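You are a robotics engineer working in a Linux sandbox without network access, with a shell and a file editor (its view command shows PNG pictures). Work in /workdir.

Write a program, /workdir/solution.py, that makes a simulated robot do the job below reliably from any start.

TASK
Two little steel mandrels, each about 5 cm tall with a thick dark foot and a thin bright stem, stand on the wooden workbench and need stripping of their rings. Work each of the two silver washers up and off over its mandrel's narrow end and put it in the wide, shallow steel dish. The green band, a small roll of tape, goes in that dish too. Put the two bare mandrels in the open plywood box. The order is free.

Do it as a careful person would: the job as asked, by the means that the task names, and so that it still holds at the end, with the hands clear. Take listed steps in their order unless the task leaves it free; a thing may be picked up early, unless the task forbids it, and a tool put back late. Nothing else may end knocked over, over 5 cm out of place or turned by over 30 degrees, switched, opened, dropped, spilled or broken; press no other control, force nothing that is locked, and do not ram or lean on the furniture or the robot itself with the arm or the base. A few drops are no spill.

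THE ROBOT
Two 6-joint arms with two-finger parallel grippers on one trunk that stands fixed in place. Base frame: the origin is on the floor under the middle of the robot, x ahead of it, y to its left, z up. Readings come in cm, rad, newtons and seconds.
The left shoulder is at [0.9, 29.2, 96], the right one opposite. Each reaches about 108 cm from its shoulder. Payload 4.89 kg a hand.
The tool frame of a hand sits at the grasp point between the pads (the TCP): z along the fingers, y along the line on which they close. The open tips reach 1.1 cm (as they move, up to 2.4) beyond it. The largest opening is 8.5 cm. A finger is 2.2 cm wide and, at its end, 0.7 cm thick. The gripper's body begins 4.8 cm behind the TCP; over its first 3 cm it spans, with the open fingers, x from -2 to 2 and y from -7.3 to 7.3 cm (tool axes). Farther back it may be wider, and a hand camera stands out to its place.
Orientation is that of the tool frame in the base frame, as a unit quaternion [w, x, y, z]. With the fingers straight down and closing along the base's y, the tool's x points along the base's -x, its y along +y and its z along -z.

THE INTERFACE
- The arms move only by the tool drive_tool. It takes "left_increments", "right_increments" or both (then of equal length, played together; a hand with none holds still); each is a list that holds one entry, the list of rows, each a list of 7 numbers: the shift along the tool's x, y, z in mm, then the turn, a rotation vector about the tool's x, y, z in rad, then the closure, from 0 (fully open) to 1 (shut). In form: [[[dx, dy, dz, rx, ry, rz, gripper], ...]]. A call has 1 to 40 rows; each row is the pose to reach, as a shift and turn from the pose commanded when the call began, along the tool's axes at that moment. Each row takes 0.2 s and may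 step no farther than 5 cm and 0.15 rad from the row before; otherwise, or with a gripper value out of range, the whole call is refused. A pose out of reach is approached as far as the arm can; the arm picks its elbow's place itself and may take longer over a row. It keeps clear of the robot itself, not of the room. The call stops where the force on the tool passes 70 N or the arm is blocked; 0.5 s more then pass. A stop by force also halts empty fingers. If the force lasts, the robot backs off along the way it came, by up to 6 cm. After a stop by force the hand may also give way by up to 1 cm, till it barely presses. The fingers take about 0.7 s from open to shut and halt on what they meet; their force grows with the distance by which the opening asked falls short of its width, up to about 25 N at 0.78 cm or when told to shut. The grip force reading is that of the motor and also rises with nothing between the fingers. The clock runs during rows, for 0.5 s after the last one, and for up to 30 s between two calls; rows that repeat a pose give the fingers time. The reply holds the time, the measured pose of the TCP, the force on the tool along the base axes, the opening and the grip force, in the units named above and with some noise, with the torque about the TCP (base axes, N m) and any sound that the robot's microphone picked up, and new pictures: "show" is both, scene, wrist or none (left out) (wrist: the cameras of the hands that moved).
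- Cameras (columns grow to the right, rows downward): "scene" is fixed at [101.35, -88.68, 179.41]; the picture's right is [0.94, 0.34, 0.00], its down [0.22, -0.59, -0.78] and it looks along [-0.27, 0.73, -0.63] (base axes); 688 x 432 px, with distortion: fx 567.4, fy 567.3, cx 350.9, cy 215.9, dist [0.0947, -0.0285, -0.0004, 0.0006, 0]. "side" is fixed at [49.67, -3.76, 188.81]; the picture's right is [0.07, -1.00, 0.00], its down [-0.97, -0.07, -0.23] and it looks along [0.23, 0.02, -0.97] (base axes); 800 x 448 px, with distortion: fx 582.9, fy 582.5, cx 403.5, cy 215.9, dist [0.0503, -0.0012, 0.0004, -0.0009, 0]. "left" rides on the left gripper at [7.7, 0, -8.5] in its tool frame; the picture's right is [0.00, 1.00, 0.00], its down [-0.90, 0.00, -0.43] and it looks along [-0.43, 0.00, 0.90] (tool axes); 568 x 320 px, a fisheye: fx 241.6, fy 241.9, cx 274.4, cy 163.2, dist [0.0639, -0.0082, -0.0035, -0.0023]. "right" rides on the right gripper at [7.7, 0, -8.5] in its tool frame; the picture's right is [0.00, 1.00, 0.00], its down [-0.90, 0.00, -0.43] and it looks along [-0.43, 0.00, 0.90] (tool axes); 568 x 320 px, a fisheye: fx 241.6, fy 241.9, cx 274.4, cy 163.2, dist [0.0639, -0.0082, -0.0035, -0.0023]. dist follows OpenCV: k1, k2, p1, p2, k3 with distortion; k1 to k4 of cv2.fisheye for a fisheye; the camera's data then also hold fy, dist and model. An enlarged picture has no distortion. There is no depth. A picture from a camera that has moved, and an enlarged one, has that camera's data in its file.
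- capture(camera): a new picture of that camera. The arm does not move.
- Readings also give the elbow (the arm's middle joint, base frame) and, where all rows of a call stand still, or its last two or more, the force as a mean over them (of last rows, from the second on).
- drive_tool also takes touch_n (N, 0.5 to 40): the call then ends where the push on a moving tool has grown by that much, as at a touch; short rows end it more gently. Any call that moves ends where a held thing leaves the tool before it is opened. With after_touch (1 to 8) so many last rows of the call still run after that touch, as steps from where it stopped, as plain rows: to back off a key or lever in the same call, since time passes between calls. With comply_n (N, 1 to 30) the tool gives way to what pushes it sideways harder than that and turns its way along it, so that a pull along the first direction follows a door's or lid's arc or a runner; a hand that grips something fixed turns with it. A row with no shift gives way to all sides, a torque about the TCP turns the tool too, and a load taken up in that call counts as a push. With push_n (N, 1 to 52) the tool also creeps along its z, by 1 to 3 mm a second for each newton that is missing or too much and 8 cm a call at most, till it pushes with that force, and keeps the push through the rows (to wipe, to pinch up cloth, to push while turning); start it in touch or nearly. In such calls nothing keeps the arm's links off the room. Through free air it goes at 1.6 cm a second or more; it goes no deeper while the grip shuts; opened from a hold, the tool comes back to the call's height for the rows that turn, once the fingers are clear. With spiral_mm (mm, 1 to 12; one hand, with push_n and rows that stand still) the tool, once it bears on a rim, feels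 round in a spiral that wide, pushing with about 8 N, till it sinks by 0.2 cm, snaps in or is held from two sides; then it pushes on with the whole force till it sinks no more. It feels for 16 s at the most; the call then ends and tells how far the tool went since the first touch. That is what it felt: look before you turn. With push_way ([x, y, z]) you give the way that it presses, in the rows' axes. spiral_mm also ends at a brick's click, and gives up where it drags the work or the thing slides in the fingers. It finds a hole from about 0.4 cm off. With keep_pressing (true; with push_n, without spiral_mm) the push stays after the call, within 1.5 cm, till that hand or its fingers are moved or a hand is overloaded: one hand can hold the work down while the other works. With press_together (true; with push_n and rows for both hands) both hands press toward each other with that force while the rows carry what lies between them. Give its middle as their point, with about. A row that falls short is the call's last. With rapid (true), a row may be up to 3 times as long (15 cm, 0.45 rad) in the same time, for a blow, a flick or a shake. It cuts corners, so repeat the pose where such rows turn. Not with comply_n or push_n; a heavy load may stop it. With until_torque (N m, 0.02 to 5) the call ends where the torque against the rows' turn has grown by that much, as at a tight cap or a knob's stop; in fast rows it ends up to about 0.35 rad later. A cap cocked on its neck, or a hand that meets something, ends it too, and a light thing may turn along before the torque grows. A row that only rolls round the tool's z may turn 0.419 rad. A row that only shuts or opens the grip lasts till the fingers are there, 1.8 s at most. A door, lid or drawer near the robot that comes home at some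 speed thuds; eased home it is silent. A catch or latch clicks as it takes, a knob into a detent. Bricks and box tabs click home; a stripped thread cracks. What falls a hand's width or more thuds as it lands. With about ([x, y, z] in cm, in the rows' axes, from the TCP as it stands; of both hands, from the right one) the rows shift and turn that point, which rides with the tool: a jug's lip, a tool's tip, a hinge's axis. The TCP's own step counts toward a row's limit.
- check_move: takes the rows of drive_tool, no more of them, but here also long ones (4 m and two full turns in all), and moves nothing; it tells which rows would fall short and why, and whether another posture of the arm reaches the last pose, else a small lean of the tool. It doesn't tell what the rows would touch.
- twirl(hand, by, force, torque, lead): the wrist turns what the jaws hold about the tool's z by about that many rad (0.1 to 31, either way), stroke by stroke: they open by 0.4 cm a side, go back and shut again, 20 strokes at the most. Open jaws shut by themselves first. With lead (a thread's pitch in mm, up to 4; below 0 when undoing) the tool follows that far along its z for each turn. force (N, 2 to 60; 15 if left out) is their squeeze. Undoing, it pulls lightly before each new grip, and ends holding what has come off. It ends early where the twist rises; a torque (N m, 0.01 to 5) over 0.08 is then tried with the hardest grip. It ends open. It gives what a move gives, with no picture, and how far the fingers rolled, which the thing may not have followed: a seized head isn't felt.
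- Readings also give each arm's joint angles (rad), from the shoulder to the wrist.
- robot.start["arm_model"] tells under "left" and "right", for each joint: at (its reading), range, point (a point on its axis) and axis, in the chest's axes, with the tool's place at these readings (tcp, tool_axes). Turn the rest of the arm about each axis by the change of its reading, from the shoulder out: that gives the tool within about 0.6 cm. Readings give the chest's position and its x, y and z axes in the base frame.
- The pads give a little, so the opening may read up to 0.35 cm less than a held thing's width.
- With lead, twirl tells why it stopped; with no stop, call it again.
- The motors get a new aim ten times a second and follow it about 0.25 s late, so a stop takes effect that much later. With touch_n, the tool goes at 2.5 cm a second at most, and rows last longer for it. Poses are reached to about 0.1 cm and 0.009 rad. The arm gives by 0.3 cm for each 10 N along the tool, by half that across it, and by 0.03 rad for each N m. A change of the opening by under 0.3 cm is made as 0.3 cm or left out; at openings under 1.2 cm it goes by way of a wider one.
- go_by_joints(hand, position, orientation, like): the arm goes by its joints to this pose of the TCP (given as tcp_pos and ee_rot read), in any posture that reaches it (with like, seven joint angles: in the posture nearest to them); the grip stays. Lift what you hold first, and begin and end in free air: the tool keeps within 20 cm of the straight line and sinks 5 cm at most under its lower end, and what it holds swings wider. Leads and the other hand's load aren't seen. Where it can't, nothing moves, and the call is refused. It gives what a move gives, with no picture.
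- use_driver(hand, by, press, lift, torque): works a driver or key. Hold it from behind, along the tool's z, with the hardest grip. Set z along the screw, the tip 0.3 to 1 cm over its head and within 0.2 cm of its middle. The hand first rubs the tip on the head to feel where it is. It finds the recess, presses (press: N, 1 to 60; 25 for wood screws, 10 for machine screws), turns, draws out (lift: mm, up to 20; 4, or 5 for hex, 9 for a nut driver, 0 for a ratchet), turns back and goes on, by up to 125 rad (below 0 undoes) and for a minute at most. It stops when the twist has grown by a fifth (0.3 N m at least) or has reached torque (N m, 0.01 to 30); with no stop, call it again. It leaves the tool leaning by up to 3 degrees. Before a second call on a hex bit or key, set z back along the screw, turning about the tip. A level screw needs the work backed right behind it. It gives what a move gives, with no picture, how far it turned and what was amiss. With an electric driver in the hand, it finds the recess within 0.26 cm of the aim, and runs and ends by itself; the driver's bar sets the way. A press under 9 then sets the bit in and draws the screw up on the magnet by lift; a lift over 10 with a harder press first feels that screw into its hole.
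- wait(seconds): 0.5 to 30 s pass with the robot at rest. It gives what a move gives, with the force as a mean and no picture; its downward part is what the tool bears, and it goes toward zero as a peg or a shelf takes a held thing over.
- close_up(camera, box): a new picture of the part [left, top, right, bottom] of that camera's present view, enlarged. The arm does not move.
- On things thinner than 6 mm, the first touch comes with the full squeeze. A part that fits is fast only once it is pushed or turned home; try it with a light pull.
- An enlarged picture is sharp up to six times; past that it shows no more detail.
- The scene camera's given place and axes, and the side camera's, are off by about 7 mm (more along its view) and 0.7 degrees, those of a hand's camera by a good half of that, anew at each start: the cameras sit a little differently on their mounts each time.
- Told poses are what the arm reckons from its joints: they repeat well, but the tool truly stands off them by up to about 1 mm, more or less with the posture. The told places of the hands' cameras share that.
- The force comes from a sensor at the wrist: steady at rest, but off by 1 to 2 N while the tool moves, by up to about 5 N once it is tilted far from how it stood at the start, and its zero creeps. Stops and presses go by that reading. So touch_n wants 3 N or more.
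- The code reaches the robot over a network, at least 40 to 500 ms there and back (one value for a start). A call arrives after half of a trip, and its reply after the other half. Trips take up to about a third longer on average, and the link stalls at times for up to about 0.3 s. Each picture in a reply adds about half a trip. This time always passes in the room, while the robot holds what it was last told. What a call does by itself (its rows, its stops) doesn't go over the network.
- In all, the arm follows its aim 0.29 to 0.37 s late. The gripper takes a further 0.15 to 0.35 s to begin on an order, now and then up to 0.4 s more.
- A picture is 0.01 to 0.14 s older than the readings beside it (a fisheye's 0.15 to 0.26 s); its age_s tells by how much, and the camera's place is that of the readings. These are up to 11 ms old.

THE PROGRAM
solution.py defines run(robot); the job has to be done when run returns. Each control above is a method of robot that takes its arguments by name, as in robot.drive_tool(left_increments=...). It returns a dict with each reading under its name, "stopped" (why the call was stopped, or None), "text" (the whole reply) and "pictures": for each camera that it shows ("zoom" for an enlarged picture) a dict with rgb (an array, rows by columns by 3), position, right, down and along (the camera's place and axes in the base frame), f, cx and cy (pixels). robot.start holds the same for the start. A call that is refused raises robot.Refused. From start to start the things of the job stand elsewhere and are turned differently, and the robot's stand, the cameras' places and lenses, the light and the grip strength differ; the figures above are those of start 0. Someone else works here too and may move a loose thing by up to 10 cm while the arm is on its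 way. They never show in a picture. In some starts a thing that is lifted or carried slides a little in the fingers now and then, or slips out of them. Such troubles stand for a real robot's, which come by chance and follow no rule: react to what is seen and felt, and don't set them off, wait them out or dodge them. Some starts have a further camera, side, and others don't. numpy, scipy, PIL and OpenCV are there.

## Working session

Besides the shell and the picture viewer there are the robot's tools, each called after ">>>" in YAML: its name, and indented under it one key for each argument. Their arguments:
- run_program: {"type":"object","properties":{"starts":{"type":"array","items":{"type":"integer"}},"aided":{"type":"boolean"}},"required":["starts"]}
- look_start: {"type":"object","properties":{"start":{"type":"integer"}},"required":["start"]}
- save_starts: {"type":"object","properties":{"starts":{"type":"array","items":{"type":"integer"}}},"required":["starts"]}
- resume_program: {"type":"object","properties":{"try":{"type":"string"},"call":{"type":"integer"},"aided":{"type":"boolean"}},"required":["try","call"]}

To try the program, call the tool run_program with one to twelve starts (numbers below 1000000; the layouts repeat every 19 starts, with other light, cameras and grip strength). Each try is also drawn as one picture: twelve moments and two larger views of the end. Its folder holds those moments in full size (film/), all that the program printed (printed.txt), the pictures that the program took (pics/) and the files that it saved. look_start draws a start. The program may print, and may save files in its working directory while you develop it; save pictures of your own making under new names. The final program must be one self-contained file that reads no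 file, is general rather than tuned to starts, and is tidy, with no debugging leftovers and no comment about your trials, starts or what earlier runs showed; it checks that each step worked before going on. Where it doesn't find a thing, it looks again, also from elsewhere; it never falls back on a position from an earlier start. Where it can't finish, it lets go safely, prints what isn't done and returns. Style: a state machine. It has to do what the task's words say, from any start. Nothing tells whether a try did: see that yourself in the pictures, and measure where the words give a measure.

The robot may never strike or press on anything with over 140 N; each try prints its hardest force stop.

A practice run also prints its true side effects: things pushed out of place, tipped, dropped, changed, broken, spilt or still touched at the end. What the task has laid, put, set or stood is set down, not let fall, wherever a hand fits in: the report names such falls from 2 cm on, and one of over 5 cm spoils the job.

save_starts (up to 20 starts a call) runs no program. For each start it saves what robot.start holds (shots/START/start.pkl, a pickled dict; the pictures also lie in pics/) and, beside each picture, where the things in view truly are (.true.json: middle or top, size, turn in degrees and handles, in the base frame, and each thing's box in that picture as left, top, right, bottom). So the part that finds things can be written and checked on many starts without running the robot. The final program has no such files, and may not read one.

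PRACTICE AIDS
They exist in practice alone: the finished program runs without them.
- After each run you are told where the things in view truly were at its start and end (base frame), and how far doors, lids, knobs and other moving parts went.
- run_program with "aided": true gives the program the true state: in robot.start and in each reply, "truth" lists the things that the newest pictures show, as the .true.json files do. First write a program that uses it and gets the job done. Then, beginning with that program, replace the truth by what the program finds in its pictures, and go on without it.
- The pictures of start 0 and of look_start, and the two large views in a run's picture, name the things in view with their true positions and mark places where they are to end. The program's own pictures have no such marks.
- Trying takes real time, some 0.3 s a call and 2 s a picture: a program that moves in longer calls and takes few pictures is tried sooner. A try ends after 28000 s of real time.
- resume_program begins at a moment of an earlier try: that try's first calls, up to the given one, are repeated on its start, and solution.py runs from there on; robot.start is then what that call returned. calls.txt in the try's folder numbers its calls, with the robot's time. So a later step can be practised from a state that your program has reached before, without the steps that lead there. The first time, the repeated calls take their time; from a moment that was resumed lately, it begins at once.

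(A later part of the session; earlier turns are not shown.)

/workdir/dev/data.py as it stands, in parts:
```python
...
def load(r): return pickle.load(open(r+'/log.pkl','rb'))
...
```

```bash
cd /workdir; ls; ls dev runs; cat dev/base1.py; cat dev/v0.py
```

```text
dev
pics
runs
shots
solution.py
start0
view
dev:
aided1.py
aided2.py
base0.py
base1.py
cal.pkl
cal2.pkl
data.py
fing.pkl
mont.py
showlog.py
src
t_cal.py
t_geo.py
t_geo2.py
v0.py

runs:
002_start0
003_start0
004_start1
004_start10
004_start2
004_start3
004_start4
004_start5
004_start6
004_start7
004_start8
004_start9
005_start11
005_start12
005_start13
005_start14
005_start15
005_start16
005_start17
005_start18
005_start19
005_start20
005_start21
005_start22
006_start23
006_start24
006_start25
006_start26
006_start27
006_start28
006_start29
006_start30
import numpy as np, cv2, time, pickle
from scipy.spatial.transform import Rotation as Rot

def quat_R(q): return Rot.from_quat([q[1],q[2],q[3],q[0]]).as_matrix()
DOWN=np.diag([-1.,1,-1])
UP=np.array([0,0,1.])
def pose(r,h): return np.array(r[h+'_tcp_pos'],float), quat_R(r[h+'_ee_rot'])
def orient(yaw,tilt=0):
    return Rot.from_euler('z',yaw).as_matrix()@Rot.from_euler('y',-tilt).as_matrix()@DOWN
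def tip(w): return np.sqrt(5.75**2-(w/2-0.57)**2)-3.3
def stretch(h,p,R):
    s=1 if h=='right' else -1
    w=p-24.2*R[:,2]-np.array([6,-42*s,96])
    a=np.arctan2(w[1],w[0])-s*np.arcsin(12.7/np.hypot(w[0],w[1]))
    out=np.array([np.cos(a),np.sin(a),0]); n=np.array([-np.sin(a),np.cos(a),0])
    u=np.cross(R[:,2],n); u/=np.linalg.norm(u)
    return np.linalg.norm(w-10*u-s*12.7*n)
def radial(h,p):
    s=1 if h=='right' else -1
    w=p-np.array([6,-42*s,96])
    return np.arctan2(w[1],w[0])-s*np.arcsin(12.7/np.hypot(w[0],w[1]))
class B:
    def __init__(s,robot):
        s.robot=robot; s.r=robot.start; s.w={'left':8.5,'right':8.5}; s.log=[]
        s.cmd={h:pose(s.r,h) for h in s.w}; s.truth=None
    def move(s,h,p=None,R=None,w=None,step=3.0,hold=2,**kw):
        p0,R0=s.cmd[h]
        if R is None: R=R0
        if p is None: p=p0
        p=np.array(p,float)
        if w is not None: s.w[h]=w
        d=R0.T@(p-p0); v=Rot.from_matrix(R0.T@R).as_rotvec()
        n=int(min(40-hold,max(1,np.ceil(np.linalg.norm(d)/step),np.ceil(np.linalg.norm(v)/0.12))))
        rows=[[*(d*10*k/n),*(v*k/n),1-s.w[h]/8.5] for k in list(range(1,n+1))+[n]*hold]
        s.r=s.robot.drive_tool(**{h+'_increments':[[[float(x) for x in r] for r in rows]]},**kw)
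        pm,Rm=pose(s.r,h)
        s.cmd[h]=(p,R) if not s.r['stopped'] else (pm,Rm)
        print('move',h,np.round(p,2),'err',np.round(pm-p,2),np.round(Rot.from_matrix(Rm@R.T).as_rotvec(),3),'w %.2f'%s.w[h],s.r[h+'_width'],'F',s.r[h+'_wrist_force'],s.r[h+'_gripper_force'],(s.r['stopped'] or '')[:110],'t',s.r['t'],'str %.1f'%stretch(h,p,R),[(k,s.r[k]) for k in s.r if k not in s.robot.start and 'joints allow' not in k and 'mean force' not in k and 'stopped in' not in k] or '')
        return s.r
    def wait(s,h,t=0.5):
        s.r=s.robot.wait(seconds=t); pm,Rm=pose(s.r,h); p,R=s.cmd[h]
        print('   wait err',np.round(pm-p,2),np.round(Rot.from_matrix(Rm@R.T).as_rotvec(),3),s.r[h+'_width'],'F',s.r[h+'_wrist_force'])
    def cap(s,cam,tag=''):
        r=s.robot.capture(camera=cam)
        s.log.append((tag,cam,r['pictures'][cam],{k:v for k,v in s.r.items() if k not in('pictures','text')},r.get('truth')))
        return r
    def zoom(s,cam,box,tag=''):
        r=s.robot.close_up(camera=cam,box=[float(x) for x in box])
        s.log.append((tag,cam,r['pictures']['zoom'],{k:v for k,v in s.r.items() if k not in('pictures','text')},r.get('truth')))
        return r
    def save(s):
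        pickle.dump(s.log,open('log.pkl','wb'))
def fish(c,P):
    d=np.array(P)-c['position']; x,y,z=d@c['right'],d@c['down'],d@c['along']
    r=np.hypot(x,y); t=np.arctan2(r,z); k=c['dist']; td=t*(1+k[0]*t**2+k[1]*t**4+k[2]*t**6+k[3]*t**8)
    return np.array([c['cx']+c['f']*td*x/r,c['cy']+c['fy']*td*y/r])
import numpy as np, cv2
from scipy.optimize import least_squares
from scipy.spatial.transform import Rotation as Rot
def tip_reach(w): return np.sqrt(5.75**2-(w/2-0.57)**2)-3.3
class View:
    def __init__(s,pic,fix=None):
        s.pic=pic; s.rgb=pic['rgb']
        s.axes=Rot.from_matrix(np.column_stack([pic['right'],pic['down'],pic['along']])).as_matrix()
        s.origin=np.array(pic['position'],float)
        if fix is not None:
            s.origin=s.origin+s.axes@fix[:3]; s.axes=s.axes@Rot.from_rotvec(fix[3:6]).as_matrix()
        c=np.log(s.rgb.astype(np.float32)+8)
        s.tones=np.dstack([c.mean(2),1.5*(c[...,0]-c[...,2]),1.5*(c[...,1]-(c[...,0]+c[...,2])/2)])
    def lens(s,q):
        p=s.pic; x,y,z=np.moveaxis(q,-1,0)
        if p.get('model')=='fisheye':
            r=np.hypot(x,y)+1e-9; t=np.arctan2(r,z); g=t*np.polyval([*p['dist'][::-1],1],t*t)/r
        else: g=1/np.maximum(z,1e-3)
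        return np.stack([p['cx']+p['f']*g*x,p['cy']+p.get('fy',p['f'])*g*y],-1)
    def project(s,P): return s.lens((P-s.origin)@s.axes)
def sample(img,uv):
    uv=uv.astype(np.float32)
    return cv2.remap(img,uv[...,0],uv[...,1],cv2.INTER_LINEAR,borderMode=cv2.BORDER_REPLICATE)
def edge_field(tones,sigma,floor):
    b=cv2.GaussianBlur(tones,(0,0),sigma)
    g=(cv2.Sobel(b,-1,1,0)+1j*cv2.Sobel(b,-1,0,1))*sigma/8
    return (g*g).sum(2)/((abs(g)**2).sum(2)+floor**2)
def normals(a,b):
    t=b-a; t/=np.linalg.norm(t,axis=-1,keepdims=True)+1e-12
    return np.stack([-t[...,1],t[...,0]],-1)
def snap(tones,outline,start,spread,reaches,dbg=None):
    soft=cv2.GaussianBlur(tones,(0,0),0.8); x=np.array(start,float)
    for reach in reaches:
        a,b=outline(x); n=normals(a,b); steps=np.arange(-reach,reach+.1,.25)
        prof=sample(soft,a[:,None]+steps[None,:,None]*n[:,None])
        power=np.linalg.norm(prof[:,4:]-prof[:,:-4],axis=2); steps=steps[2:-2]
        best=np.argmax(power*np.exp(-.5*(steps/reach)**2),1); goal=a+steps[best,None]*n
        strength=power[np.arange(len(a)),best]; wt=np.clip(strength/.05,0,1)
        def miss(y): return np.r_[wt*((outline(y)[0]-goal)*n).sum(1),.5*(y-start)/spread]
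        x=least_squares(miss,x,loss='soft_l1' if reach>4 else 'cauchy',f_scale=max(.5,reach/6),x_scale=spread,max_nfev=15).x
    e=((outline(x)[0]-goal)*n).sum(1)
    if dbg is not None: dbg.update(e=e,goal=goal,n=n,wt=wt,strength=strength)
    return x,np.mean((abs(e)<1)*wt)
GEO=dict(a=0.15,b=0.72,L=3.75,xf=-1.1,h=0.0)
def pad_edges(w,G=GEO):
    h=w/2+G['h']; zt=tip_reach(w); zb=zt-G['L']; a=h+G['a']; b=h+G['b']; xf=G['xf']
    segs=[((1.1,a,zt-.1),(1.1,a,zb+.1),20),((1.1,b,zt-.1),(1.1,b,zb+.1),20),((1.1,h+.1,zt),(1.1,b-.05,zt),10),
          ((xf,h,zt-.5),(xf,h,zb+.1),20),((1.1,a+.05,zb),(1.1,b-.05,zb),8),((xf,h+.03,zb),(xf,a-.03,zb),4),((.5,h,zt),(-.7,h,zt),5)]
    A=[];B=[];I=[]
    for s in (-1,1):
        for i,(p,q,n) in enumerate(segs):
            pts=np.linspace(p,q,n)*[1,s,1]; A.append(pts); B.append(pts+.01*(pts[-1]-pts[0])); I+=[i]*n
    return np.vstack(A),np.vstack(B),np.array(I)
def calibrate(pic,p,R,w,G=GEO,dbg=None,start=None):
    v=View(pic)
    def outline(x):
        A,B,_=pad_edges(w+x[6],G); turn=Rot.from_rotvec(x[3:6]).as_matrix()
        return [v.lens((((P@R.T+p)-v.origin)@v.axes-x[:3])@turn) for P in (A,B)]
    A,B,_=pad_edges(w,G); a=(A@R.T+p-v.origin)@v.axes
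    n=normals(*outline(np.zeros(7))); n=(n[:,0]+1j*n[:,1])**2
    g=np.arange(-1.3,1.31,.1); grid=np.stack(np.meshgrid(g,g,g[::2]),-1).reshape(-1,3)
    f=edge_field(v.tones,3,.04); uv=v.lens(a[None]-grid[:,None])
    sc=(sample(f.real.astype('f4'),uv)*n.real+sample(f.imag.astype('f4'),uv)*n.imag).mean(1)
    x0=np.r_[grid[sc.argmax()],0,0,0,0]
    x,q=snap(v.tones,outline,x0,np.array([.5,.5,.5,.005,.005,.005,.02]),(8,5,3,2),dbg)
    if dbg is not None: dbg.update(uv=outline(x)[0],sc=sc.max(),x0=x0)
    return x,q
```

```bash
cd /workdir; cat dev/aided1.py; cat dev/data.py; cat dev/t_geo2.py; cat dev/mont.py; cat dev/showlog.py
```

```text
def things(r):
    T=r['truth']
    if isinstance(T,dict): T=T.get('things',T)
    return T
def run(robot):
    import sys
    b=B(robot); so=sys.stdout; sys.stdout=open('dbg.txt','w')
    try: body(robot,b)
    except Exception as e:
        import traceback; traceback.print_exc(); print('EXC',e)
    b.save()
    sys.stdout.close(); sys.stdout=so
    print('SUMMARY',EV)
EV=[]
def body(robot,b):
    K={}; TL={}; held=[None]
    def upd(r):
        ws=[t for t in things(r) if t['name']=='washer']
        names={}
        if 'washer0' not in K:
            ws.sort(key=lambda t:-t['centre'][1])
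            for i,t in enumerate(ws): names[id(t)]='washer%d'%i
        else:
            import itertools
            best=min(itertools.permutations(['washer0','washer1'],len(ws)),key=lambda pm:sum(np.linalg.norm(K[n]-t['centre'])**.5 for n,t in zip(pm,ws)))
            for n,t in zip(best,ws): names[id(t)]=n
        for t in things(r):
            if 'size' not in t: continue
            c=np.array(t['centre']); n=names.get(id(t),t['name'])
            if n in K and np.linalg.norm(K[n]-c)>0.35:
                print('   MOVED',n,K[n].round(1),c,'tilt',t['tilt'],'held' if n==held[0] else '')
                if n!=held[0]: EV.append(('moved',n,K[n].round(1).tolist(),c.tolist(),t['tilt'],b.r['t']))
            K[n]=c; TL[n]=t['tilt']
    upd(robot.start)
    def look(h,name,tag):
        r=b.cap(h,tag); upd(r)
        if name:
            u=fish(r['pictures'][h],K[name]); s=45 if 'tape' not in name else 70
            u=np.clip(u,s,[568-s,320-s])
            b.zoom(h,[u[0]-s,u[1]-s,u[0]+s,u[1]+s],tag+'z')
    def mv(h,*a,**k):
        r=b.move(h,*a,**k)
        if r['stopped'] and 'changed by as much' not in r['stopped']: EV.append((r['stopped'][:60],held[0],r[h+'_tcp_pos'],r['t'])); return False
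        return True
    def transfer(h,name,dz,wopen,wgrip,dest,off,floor):
        def spot():
            d=K[dest].copy(); a=radial(h,d)
            return d+Rot.from_euler('z',a).apply([off[0],off[1],0])
        for tilt in (0,0.17,0.35,0.52):
            ok=True
            for c in (K[name],spot()):
                R=orient(radial(h,c),tilt)
                if stretch(h,np.array([c[0],c[1],98.5])-R[:,2]*2.3,R)>80.3: ok=False
            if ok: break
        for i in range(3):
            c=K[name].copy(); R=orient(radial(h,c),tilt)
            g=c+UP*dz-R[:,2]*tip(wgrip)
            mv(h,g+UP*6,R,w=wopen)
            look(h,name,'hover '+name)
            if np.linalg.norm(K[name]-c)<0.25: break
        if TL[name]>10: EV.append(('tilted',name)); return True
        mv(h,g+UP*2.5,step=1); look(h,name,'near '+name)
        if np.linalg.norm(K[name]-c)>0.3: mv(h,g+UP*6); return False
        mv(h,g,step=0.6,touch_n=5)
        mv(h,w=max(0,wgrip-1.0),hold=5); held[0]=name
        def lost():
            p=b.cmd[h][0].copy(); p[2]=max(p[2],100); b.wait(h,2); mv(h,p,w=wopen); look(h,None,'lost'); look(h,name,'lost '+name); held[0]=None
            EV.append(('fell',name,K[name].tolist(),TL[name]))
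            return np.linalg.norm((K[name]-K[dest])[:2])<6
        if not mv(h,g+UP*3,step=0.4): return lost()
        if not mv(h,g+UP*7.5,step=1): return lost()
        K[name]=c+UP*7.5
        look(h,name,'lifted '+name)
        rel=K[name]-c-UP*7.5
        if np.linalg.norm(rel)>0.2: EV.append(('slid',name,rel.round(1).tolist(),TL[name]))
        for i in range(3):
            d=K[dest].copy(); s=spot(); R=orient(radial(h,s),tilt)
            q=np.array([s[0],s[1],c[2]+dz+floor])-R[:,2]*tip(wgrip)
            if not mv(h,[q[0],q[1],g[2]+7.5],R,step=2): return lost()
            K[name]=np.array([s[0],s[1],c[2]+7.5]); k0=K[name].copy()
            look(h,name,'over '+dest)
            if np.linalg.norm(K[name]-k0)>0.25: EV.append(('slid2',name,(K[name]-k0).round(1).tolist(),TL[name]))
            if np.linalg.norm(K[dest]-d)<0.5: break
        if not mv(h,q+UP*1.2,step=1): return lost()
        if not mv(h,q-UP*1.2,step=0.2,touch_n=4,hold=0): return lost()
        mv(h,b.cmd[h][0]+UP*0.1,w=wgrip+1.0,hold=4)
        K[name]=np.array([s[0],s[1],90.])
        mv(h,b.cmd[h][0]+UP*8,step=1)
        look(h,name,'placed '+name); held[0]=None
        return True
    def tr(*a):
        for i in range(3):
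            if transfer(*a): return
    for h in ('left','right'):
        b.zoom(h,[130,180,420,300],'fing8')
    mv('left',[50,40,118],w=3.8,hold=4); b.zoom('left',[200,180,350,300],'fing4'); b.cap('left','park')
    mv('right',[68,-8,114],orient(0),w=3.8); b.zoom('right',[200,180,350,300],'fing4'); look('right',None,'survey')
    b.zoom('right',[110,20,290,200],'tile'); b.zoom('right',[260,20,440,200],'tile')
    tr('right','washer0',-0.6,3.8,2.4,'steel parts dish',(-3.3,-1.8),-0.8) if K['steel parts dish'][1]<10 else 0
    tr('right','washer1',-0.6,3.8,2.4,'steel parts dish',(-3.3,1.8),-0.5)
    mv('right',[55,-40,118],orient(0))
    mv('left',[72,8,114],orient(0)); look('left',None,'survey')
    tr('left','18 mm dowel bit',0.7,3,0.85,'plywood box',(-5,1.8),0.5)
    tr('left','16 mm dowel bit',0.6,3,0.85,'plywood box',(-5,-1.8),0.5)
    tr('left','insulating tape',-0.4,7.4,6.2,'steel parts dish',(1,0),1.4)
    mv('left',[72,5,112],orient(0)); look('left',None,'end')
import pickle,glob,numpy as np
def runs():
    return sorted(glob.glob('/workdir/runs/00[45]_start*'),key=lambda s:int(s.split('start')[-1]))
def load(r): return pickle.load(open(r+'/log.pkl','rb'))
def truth(e,name):
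    T=e[4] or []
    if isinstance(T,dict): T=T.get('things',[])
    return [t for t in T if t['name']==name]
src=open('dev/t_geo.py').read().split("G=np.array([0.07")[0]
src=src.replace("((.5,h,zt),(-.7,h,zt),5),","").replace("((xf,h+.03,zb),(xf,a+.1,zb),8)","((xf,h+.03,zb-G[5]),(xf,a+.1,zb-G[5]),8)")
exec(src)
G=np.array([0.025,0.165,0.682,3.497,-1.089,0])
_,X0=pickle.load(open('dev/cal.pkl','rb'))
C=[]
for r,e in F:
    h=e[1]; v=View(e[2]); p,R=pose(e[3],h); w=e[3][h+'_width']; d={}
    x,q=snap(v.tones,outl(v,p,R,w,G),X0[r,h],SP,(2,),d); C.append([q,x,d,0,v,p,R,w])
def rs(c,G,x): return np.r_[c[2]['wt']*((outl(*c[4:],G)(x)[0]-c[2]['goal'])*c[2]['n']).sum(1),.25*x/np.array([.35,.35,.35,.004,.004,.004,.02])]
for it in range(8):
    n=len(C); H=np.zeros((6+7*n,)*2); g=np.zeros(6+7*n); tot=0
    for k,c in enumerate(C):
        y=np.r_[G,c[1]]; f=lambda y:rs(c,y[:6],y[6:]); r0=f(y); J=np.stack([(f(y+1e-5*np.eye(13)[i])-r0)/1e-5 for i in range(13)],1)
        W=1/(1+(r0/.5)**2); W[-7:]=1; idx=np.r_[0:6,6+7*k:13+7*k]; H[np.ix_(idx,idx)]+=J.T@(J*W[:,None]); g[idx]+=J.T@(W*r0); tot+=np.mean(abs(r0[:-7]))
    for i in (3,4,5):
        a=np.zeros(6+7*n); a[6+i::7]=1/n; H+=np.outer(a,a)*1e9; g+=a*1e9*np.mean([c[1][i] for c in C])
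    d=-np.linalg.solve(H,g); G=G+d[:6]
    for k,c in enumerate(C): c[1]=c[1]+d[6+7*k:13+7*k]
    X=np.array([c[1] for c in C])
print(G,tot/n,X.mean(0),X.std(0))
pickle.dump((G,{(r,e[1]):c[1] for (r,e),c in zip(F,C)}),open('dev/cal2.pkl','wb'))
print(np.corrcoef(X.T).round(2))
import sys,cv2,numpy as np
def mont(files,out,cols=3,w=None):
    ims=[cv2.imread(f) if isinstance(f,str) else f for f in files]
    if w: ims=[cv2.resize(i,(w,int(i.shape[0]*w/i.shape[1])),interpolation=cv2.INTER_AREA) for i in ims]
    W=max(i.shape[1] for i in ims)
    rows=[]
    for k in range(0,len(ims),cols):
        H=max(i.shape[0] for i in ims[k:k+cols])
        row=np.zeros((H,W*cols,3),np.uint8)
        for j,i in enumerate(ims[k:k+cols]):
            row[:i.shape[0],j*W:j*W+i.shape[1]]=i
            if isinstance(files[k+j],str): cv2.putText(row,files[k+j].split('/')[-1][:-4],(j*W+3,14),0,0.5,(0,255,255),1)
        rows.append(row)
    cv2.imwrite(out,np.vstack(rows))
if __name__=='__main__':
    mont(sys.argv[4:],sys.argv[1],int(sys.argv[2]),int(sys.argv[3]))
import pickle,sys,cv2,numpy as np
sys.path.insert(0,'dev')
from mont import mont
def show(run,pat,out,cols,w):
    L=pickle.load(open(run+'/log.pkl','rb')); ims=[]
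    import re
    for i,e in enumerate(L):
        if re.search(pat,e[0]):
            im=e[2]['rgb'][:,:,::-1].copy(); cv2.putText(im,f'{i} {e[0]}',(4,22),0,0.8,(0,255,255),2); ims.append(im)
    mont(ims,out,cols,w)
if __name__=='__main__': show(sys.argv[1],sys.argv[2],sys.argv[3],int(sys.argv[4]),int(sys.argv[5]))
```

```bash
cd /workdir; cat dev/t_geo.py; cat dev/aided2.py; python dev/showlog.py runs/005_start12 '.' view/a.png 6 300; python - <<'E'
import sys; sys.path.insert(0,'dev')
from data import *
L=load('runs/005_start12')
for i,e in enumerate(L): print(i,e[0],e[1],e[2]['rgb'].shape)
print(L[5][2].keys()); print({k:v for k,v in L[5][2].items() if k!='rgb'}); print(L[5][3]); print(L[5][4][:3])
E
```

```text
import sys; sys.path.insert(0,'dev')
from data import *; from base1 import pose; import v0; from v0 import *; from mont import mont
np.set_printoptions(precision=3,suppress=True,linewidth=200)
F=pickle.load(open('dev/fing.pkl','rb'))
def edges(w,G):
    h=w/2+G[0]; zt=tip_reach(w); zb=zt-G[3]; a=h+G[1]; b=h+G[2]; xf=G[4]
    segs=[((1.1,a,zt-.1),(1.1,a,zb+.1),14),((1.1,b,zt-.1),(1.1,b,zb+.1),14),((1.1,h+.1,zt),(1.1,b-.05,zt),10),
          ((xf,h,zt-.5),(xf,h,zb+.1),14),((1.1,a+.05,zb),(1.1,b-.05,zb),10),((xf,h+.03,zb),(xf,a+.1,zb),8),((.5,h,zt),(-.7,h,zt),5),((1.05,a,zb),(.75,a,zb),4)]
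    A=[];B=[];I=[]
    for s in (-1,1):
        for i,(p,q,n) in enumerate(segs):
            pts=np.linspace(p,q,n)*[1,s,1]; A.append(pts); B.append(pts+.01*(pts[-1]-pts[0])); I+=[i]*n
    return np.vstack(A),np.vstack(B),np.array(I)
def outl(v,p,R,w,G):
    def outline(x):
        A,B,_=edges(w+x[6],G); turn=Rot.from_rotvec(x[3:6]).as_matrix()
        return [v.lens((((P@R.T+p)-v.origin)@v.axes-x[:3])@turn) for P in (A,B)]
    return outline
SP=np.array([.5,.5,.5,.005,.005,.005,.03])
def cal(e,G):
    h=e[1]; v=View(e[2]); p,R=pose(e[3],h); w=e[3][h+'_width']; o=outl(v,p,R,w,G)
    a=(edges(w,G)[0]@R.T+p-v.origin)@v.axes
    n=normals(*o(np.zeros(7))); n=(n[:,0]+1j*n[:,1])**2
    g=np.arange(-1.3,1.31,.05); f=edge_field(v.tones,2.5,.04); fr,fi=f.real.astype('f4'),f.imag.astype('f4'); res=[]
    for z in np.arange(-1.3,1.31,.1):
        grid=np.stack(np.meshgrid(g,g,[z]),-1).reshape(-1,3); uv=v.lens(a[None]-grid[:,None])
        sc=(sample(fr,uv)*n.real+sample(fi,uv)*n.imag).mean(1); res.append((sc.max(),grid[sc.argmax()]))
    res.sort(key=lambda t:-t[0]); out=[]
    for sc,x0 in res[:3]:
        d={}; x,q=snap(v.tones,o,np.r_[x0,0,0,0,0],SP,(6,4,2),d); out.append((q,x,d,sc))
    return max(out,key=lambda t:t[0])+(v,p,R,w)
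G=np.array([0.07,0.17,0.72,3.75,-1.1])
for it in range(3):
    C=[cal(e,G) for r,e in F]
    X=np.array([c[1] for c in C]); print('q',np.sort([c[0] for c in C]).round(2)[[0,1,2,5,10,20,40]],'mean',X.mean(0),'sd',X.std(0))
    good=[c for c in C if c[0]>=np.percentile([c[0] for c in C],35)]
    from scipy.sparse import lil_matrix
    def res(y):
        G=y[:5]; out=[]
        for k,c in enumerate(good):
            x=y[5+7*k:12+7*k]; d=c[2]
            out.append(np.r_[d['wt']*((outl(*c[4:],G)(x)[0]-d['goal'])*d['n']).sum(1),.3*x/np.array([.35,.35,.35,.005,.005,.005,.03])])
        return np.concatenate(out)
    y0=np.r_[G,np.concatenate([c[1] for c in good])]; m=len(res(y0))//len(good); S=lil_matrix((m*len(good),len(y0))); S[:,:5]=1
    for k in range(len(good)): S[m*k:m*k+m,5+7*k:12+7*k]=1
    y=least_squares(res,y0,loss='soft_l1',f_scale=.4,jac_sparsity=S,x_scale='jac',max_nfev=60).x; G=y[:5]; print('G',G)
I=edges(3.8,G)[2]; s=np.repeat([1,-1],len(I)//2)
print([round(float(np.median([np.median((c[2]['e']*s)[I==i]) for c in C])),2) for i in range(8)],[round(float(np.mean([np.mean(abs(c[2]['e'][I==i])<1) for c in C])),2) for i in range(8)])
pickle.dump((G,{(r,e[1]):c[1] for (r,e),c in zip(F,C)}),open('dev/cal.pkl','wb'))
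def run(robot):
    import sys
    b=B(robot); so=sys.stdout; sys.stdout=open('dbg.txt','w')
    try: body(robot,b)
    except Exception as e:
        import traceback; traceback.print_exc(file=so)
    b.save(); sys.stdout.close(); sys.stdout=so
def body(robot,b):
    T=[t for t in robot.start['truth'] if 'size' in t]
    K={t['name']:np.array(t['centre']) for t in T}
    W=sorted([np.array(t['centre']) for t in T if t['name']=='washer'],key=lambda c:-c[1])
    rng=np.random.default_rng(int(robot.start['left_tcp_pos'][0]*100)); h='right'
    def carry(c,dz,wo,wg,to,yaw=0,tilt=0,drop=0.3):
        R=orient(0); g=c+UP*dz-R[:,2]*tip(wg)
        b.move(h,g+UP*7,R,w=wo); b.move(h,g,step=1); b.move(h,w=max(0,wg-1),hold=5); b.move(h,g+UP*7,step=0.7)
        R=orient(yaw,tilt); q=np.array(to)+UP*drop-R[:,2]*tip(wg)
        b.move(h,[q[0],q[1],g[2]+7],R); b.move(h,q,step=1,touch_n=5); b.move(h,w=wg+1.3,hold=5); b.move(h,b.cmd[h][0]+UP*7)
    def shots(cam,tag,small=30):
        r=b.cap(cam,tag)
        for t in r['truth']:
            if t['name']=='washer' or 'dowel' in t['name']:
                u=fish(r['pictures'][cam],t['centre'])
                if small<u[0]<568-small and small<u[1]<230: b.zoom(cam,[u[0]-small,u[1]-small,u[0]+small,u[1]+small],tag+' '+t['name']+'z')
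        return r['truth']
    b.move('left',[50,40,118],w=3.8,hold=4); b.zoom('left',[200,180,350,300],'fing4')
    b.move(h,[68,-8,114],orient(0),w=3.8); b.zoom(h,[200,180,350,300],'fing4'); shots(h,'survey',45)
    o=K['insulating tape'].copy(); o[2]=88
    carry(W[1],-0.6,3.8,2.4,o+[rng.uniform(-6,3),rng.uniform(-26,-22),0.1],drop=rng.uniform(0.2,2))
    carry(W[0],-0.6,3.8,2.4,[o+[-6,7,0.1],o+[-1,-2,2.2],K['steel parts dish']+[-3,0,0]][rng.integers(3)],drop=rng.uniform(0.2,2))
    b.move(h,[70,-8,112],orient(0)); shots(h,'survey2',45)
    spots=[o+[rng.uniform(-4,2),rng.uniform(-9,-8),2.9],o+[rng.uniform(-4,2),rng.uniform(-19,-17),2.6]]
    carry(K['16 mm dowel bit'],0.6,3,0.85,spots[1],rng.uniform(-1.2,1.8),0.55,0.6)
    if rng.random()<0.3: spots[0]=K['steel parts dish']+[-3,0,2.4]
    carry(K['18 mm dowel bit'],0.7,3,0.85,spots[0],rng.uniform(-0.3,1.5),0.55,0.6)
    b.move(h,[72,-14,112],orient(0)); b.wait(h,2); T=shots(h,'survey3',45)
    for t in T:
        if t['name']=='washer' or 'dowel' in t['name']:
            c=np.array(t['centre']); R=orient(rng.uniform(-0.4,1),0.3*(c[0]>80))
            b.move(h,[c[0],c[1],99],R,w=3.8); r=b.cap(h,'hover '+t['name']); u=fish(r['pictures'][h],c)
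            b.zoom(h,[u[0]-55,u[1]-55,u[0]+55,u[1]+55],'hover '+t['name']+'z')
    b.move(h,[55,-40,118],orient(0))
    b.move('left',[72,5,114],orient(0)); shots('left','survey4',45)
0 fing8 left (568, 568, 3)
1 fing8 right (568, 568, 3)
2 fing4 left (568, 568, 3)
3 park left (320, 568, 3)
4 fing4 right (568, 568, 3)
5 survey right (320, 568, 3)
6 tile right (568, 568, 3)
7 tile right (568, 568, 3)
8 hover washer0 right (320, 568, 3)
9 hover washer0z right (568, 568, 3)
10 near washer0 right (320, 568, 3)
11 near washer0z right (568, 568, 3)
12 lifted washer0 right (320, 568, 3)
13 lifted washer0z right (568, 568, 3)
14 over steel parts dish right (320, 568, 3)
15 over steel parts dishz right (568, 568, 3)
16 placed washer0 right (320, 568, 3)
17 placed washer0z right (568, 568, 3)
18 hover washer1 right (320, 568, 3)
19 hover washer1z right (568, 568, 3)
20 near washer1 right (320, 568, 3)
21 near washer1z right (568, 568, 3)
22 lifted washer1 right (320, 568, 3)
23 lifted washer1z right (568, 568, 3)
24 over steel parts dish right (320, 568, 3)
25 over steel parts dishz right (568, 568, 3)
26 placed washer1 right (320, 568, 3)
27 placed washer1z right (568, 568, 3)
28 survey left (320, 568, 3)
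29 hover 18 mm dowel bit left (320, 568, 3)
30 hover 18 mm dowel bitz left (568, 568, 3)
31 near 18 mm dowel bit left (320, 568, 3)
32 near 18 mm dowel bitz left (568, 568, 3)
33 lifted 18 mm dowel bit left (320, 568, 3)
34 lifted 18 mm dowel bitz left (568, 568, 3)
35 over plywood box left (320, 568, 3)
36 over plywood boxz left (568, 568, 3)
37 placed 18 mm dowel bit left (320, 568, 3)
38 placed 18 mm dowel bitz left (568, 568, 3)
39 hover 16 mm dowel bit left (320, 568, 3)
40 hover 16 mm dowel bitz left (568, 568, 3)
41 near 16 mm dowel bit left (320, 568, 3)
42 near 16 mm dowel bitz left (568, 568, 3)
43 lifted 16 mm dowel bit left (320, 568, 3)
44 lifted 16 mm dowel bitz left (568, 568, 3)
45 over plywood box left (320, 568, 3)
46 over plywood boxz left (568, 568, 3)
47 placed 16 mm dowel bit left (320, 568, 3)
48 placed 16 mm dowel bitz left (568, 568, 3)
49 hover insulating tape left (320, 568, 3)
50 hover insulating tapez left (568, 568, 3)
51 near insulating tape left (320, 568, 3)
52 near insulating tapez left (568, 568, 3)
53 lifted insulating tape left (320, 568, 3)
54 lifted insulating tapez left (568, 568, 3)
55 over steel parts dish left (320, 568, 3)
56 over steel parts dishz left (568, 568, 3)
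57 placed insulating tape left (320, 568, 3)
58 placed insulating tapez left (568, 568, 3)
59 end left (320, 568, 3)
dict_keys(['position', 'right', 'down', 'along', 'f', 'cx', 'cy', 'fy', 'dist', 'model', 'age_s', 'rgb'])
{'position': array([ 60.25,  -7.88, 122.48]), 'right': array([ 0.0011,  1.    , -0.0042]), 'down': array([9.034e-01, 7.000e-04, 4.288e-01]), 'along': array([ 0.4288, -0.0042, -0.9034]), 'f': 241.6, 'cx': 274.4, 'cy': 163.2, 'fy': 241.9, 'dist': array([ 0.0639, -0.0082, -0.0035, -0.0023]), 'model': 'fisheye', 'age_s': 0.243}
{'stopped': None, 't': 7.1, 'left_tcp_pos': [50.02, 40.04, 118.03], 'left_ee_rot': [-0.001, 0.001, 1.0, 0.0], 'left_wrist_force': [0.1, -1.1, 0.1], 'left_mean force': [0.13, -0.49, 0.02], 'left_ft_torque': [0.16, 0.01, 0.0], 'left_width': 3.83, 'left_gripper_force': 0.1, 'left_joint angles': [-0.265, -0.164, 0.0, 1.625, 1.459, 1.571, -0.265], 'left_elbow': [-0.5, 39.5, 137.89], 'right_tcp_pos': [67.99, -7.93, 113.94], 'right_ee_rot': [-0.001, 0.001, 1.0, -0.003], 'right_wrist_force': [-0.2, -0.8, 0.6], 'right_mean force': [0.19, -0.17, 0.73], 'right_ft_torque': [0.11, -0.04, -0.02], 'right_width': 3.8, 'right_gripper_force': 0.0, 'right_joint angles': [0.312, 0.508, 0.0, 0.934, 1.438, 1.574, 0.314], 'right_elbow': [25.5, -35.01, 133.12], "right joints allow a turn about the tool's z of": [2.618, -3.316], 'chest position': [0.01, -0.01, 95.99], 'chest axes': [[1.0, 0.0, 0.0], [0.0, 1.0, 0.0], [0.0, 0.0, 1.0]], 'truth': [{'name': 'washer', 'centre': [72.0, -3.0, 90.9], 'size': [2.4, 2.4, 0.3], 'yaw': 180.0, 'tilt': 0, 'foot_top_z': [90.7, 91.0]}, {'name': 'steel parts dish', 'centre': [86.6, -5.5, 90.1], 'size': [15.0, 14.6, 4.2], 'yaw': -7.0, 'tilt': 0, 'foot_top_z': [88.0, 92.2]}, {'name': 'washer', 'centre': [72.0, -19.0, 90.5], 'size':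 [2.4, 2.4, 0.3], 'yaw': 180.0, 'tilt': 0, 'foot_top_z': [90.4, 90.7]}, {'name': 'insulating tape', 'centre': [71.2, -3.5, 88.9], 'size': [6.2, 6.2, 1.9], 'yaw': 180.0, 'tilt': 0, 'foot_top_z': [88.0, 89.9]}, {'name': '18 mm dowel bit', 'centre': [71.9, -3.1, 90.5], 'size': [1.8, 1.8, 5.0], 'yaw': 180.0, 'tilt': 0, 'foot_top_z': [88.0, 93.0]}, {'name': 'plywood box', 'centre': [67.3, 23.0, 91.1], 'size': [21.0, 17.5, 6.3], 'yaw': 123.0, 'tilt': 0, 'foot_top_z': [88.0, 94.3]}, {'name': '16 mm dowel bit', 'centre': [72.0, -19.0, 90.2], 'size': [1.6, 1.6, 4.4], 'yaw': 180.0, 'tilt': 0, 'foot_top_z': [88.0, 92.4]}, {'name': 'vice jaw', 'centre': [58.5, 52.0, 95.0], 'moves': 'slides', 'axis': [-1.0, 0.0, 0.0], 'now': -0.0, 'shut_open': [0.0, 8.0]}, {'name': 'vice screw bar', 'centre': [51.0, 52.0, 92.6], 'handles': [[50.8, 52.0, 92.6]], 'moves': 'turns', 'axis': [-1.0, 0.0, 0.0], 'pivot': [52.6, 52.0, 92.6], 'now': -0.0, 'shut_open': [0.0, 200.0]}, {'name': 'sanding block', 'centre': [86.0, -25.0, 89.5], 'size': [11.0, 6.2, 3.0], 'yaw': -100.0, 'tilt': 0, 'foot_top_z': [88.0, 91.0]}, {'name': 'wax tin lid', 'centre': [103.0, -5.0, 91.8], 'size': [11.2, 11.2, 1.2], 'yaw': 180.0, 'tilt': 0, 'foot_top_z': [91.2, 92.4]}, {'name': 'tin of paste wax', 'centre': [103.0, -5.0, 90.0], 'size': [10.8, 10.8, 4.0], 'yaw': 180.0, 'tilt': 0, 'foot_top_z': [88.0, 92.0]}, {'name': 'oil brush', 'centre': [65.0, -43.0, 88.8], 'size': [22.0, 5.1, 1.7], 'yaw': -84.0, 'tilt': 0, 'foot_top_z': [88.0, 89.7], 'handles': [[64.3, -36.6, 88.8]]}, {'name': 'pen pot', 'centre': [103.0, -23.0, 92.9], 'size': [8.0, 8.0, 9.8], 'yaw': 180.0, 'tilt': 0, 'foot_top_z': [88.0, 97.8]}]}
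[{'name': 'washer', 'centre': [72.0, -3.0, 90.9], 'size': [2.4, 2.4, 0.3], 'yaw': 180.0, 'tilt': 0, 'foot_top_z': [90.7, 91.0]}, {'name': 'steel parts dish', 'centre': [86.6, -5.5, 90.1], 'size': [15.0, 14.6, 4.2], 'yaw': -7.0, 'tilt': 0, 'foot_top_z': [88.0, 92.2]}, {'name': 'washer', 'centre': [72.0, -19.0, 90.5], 'size': [2.4, 2.4, 0.3], 'yaw': 180.0, 'tilt': 0, 'foot_top_z': [90.4, 90.7]}]
```

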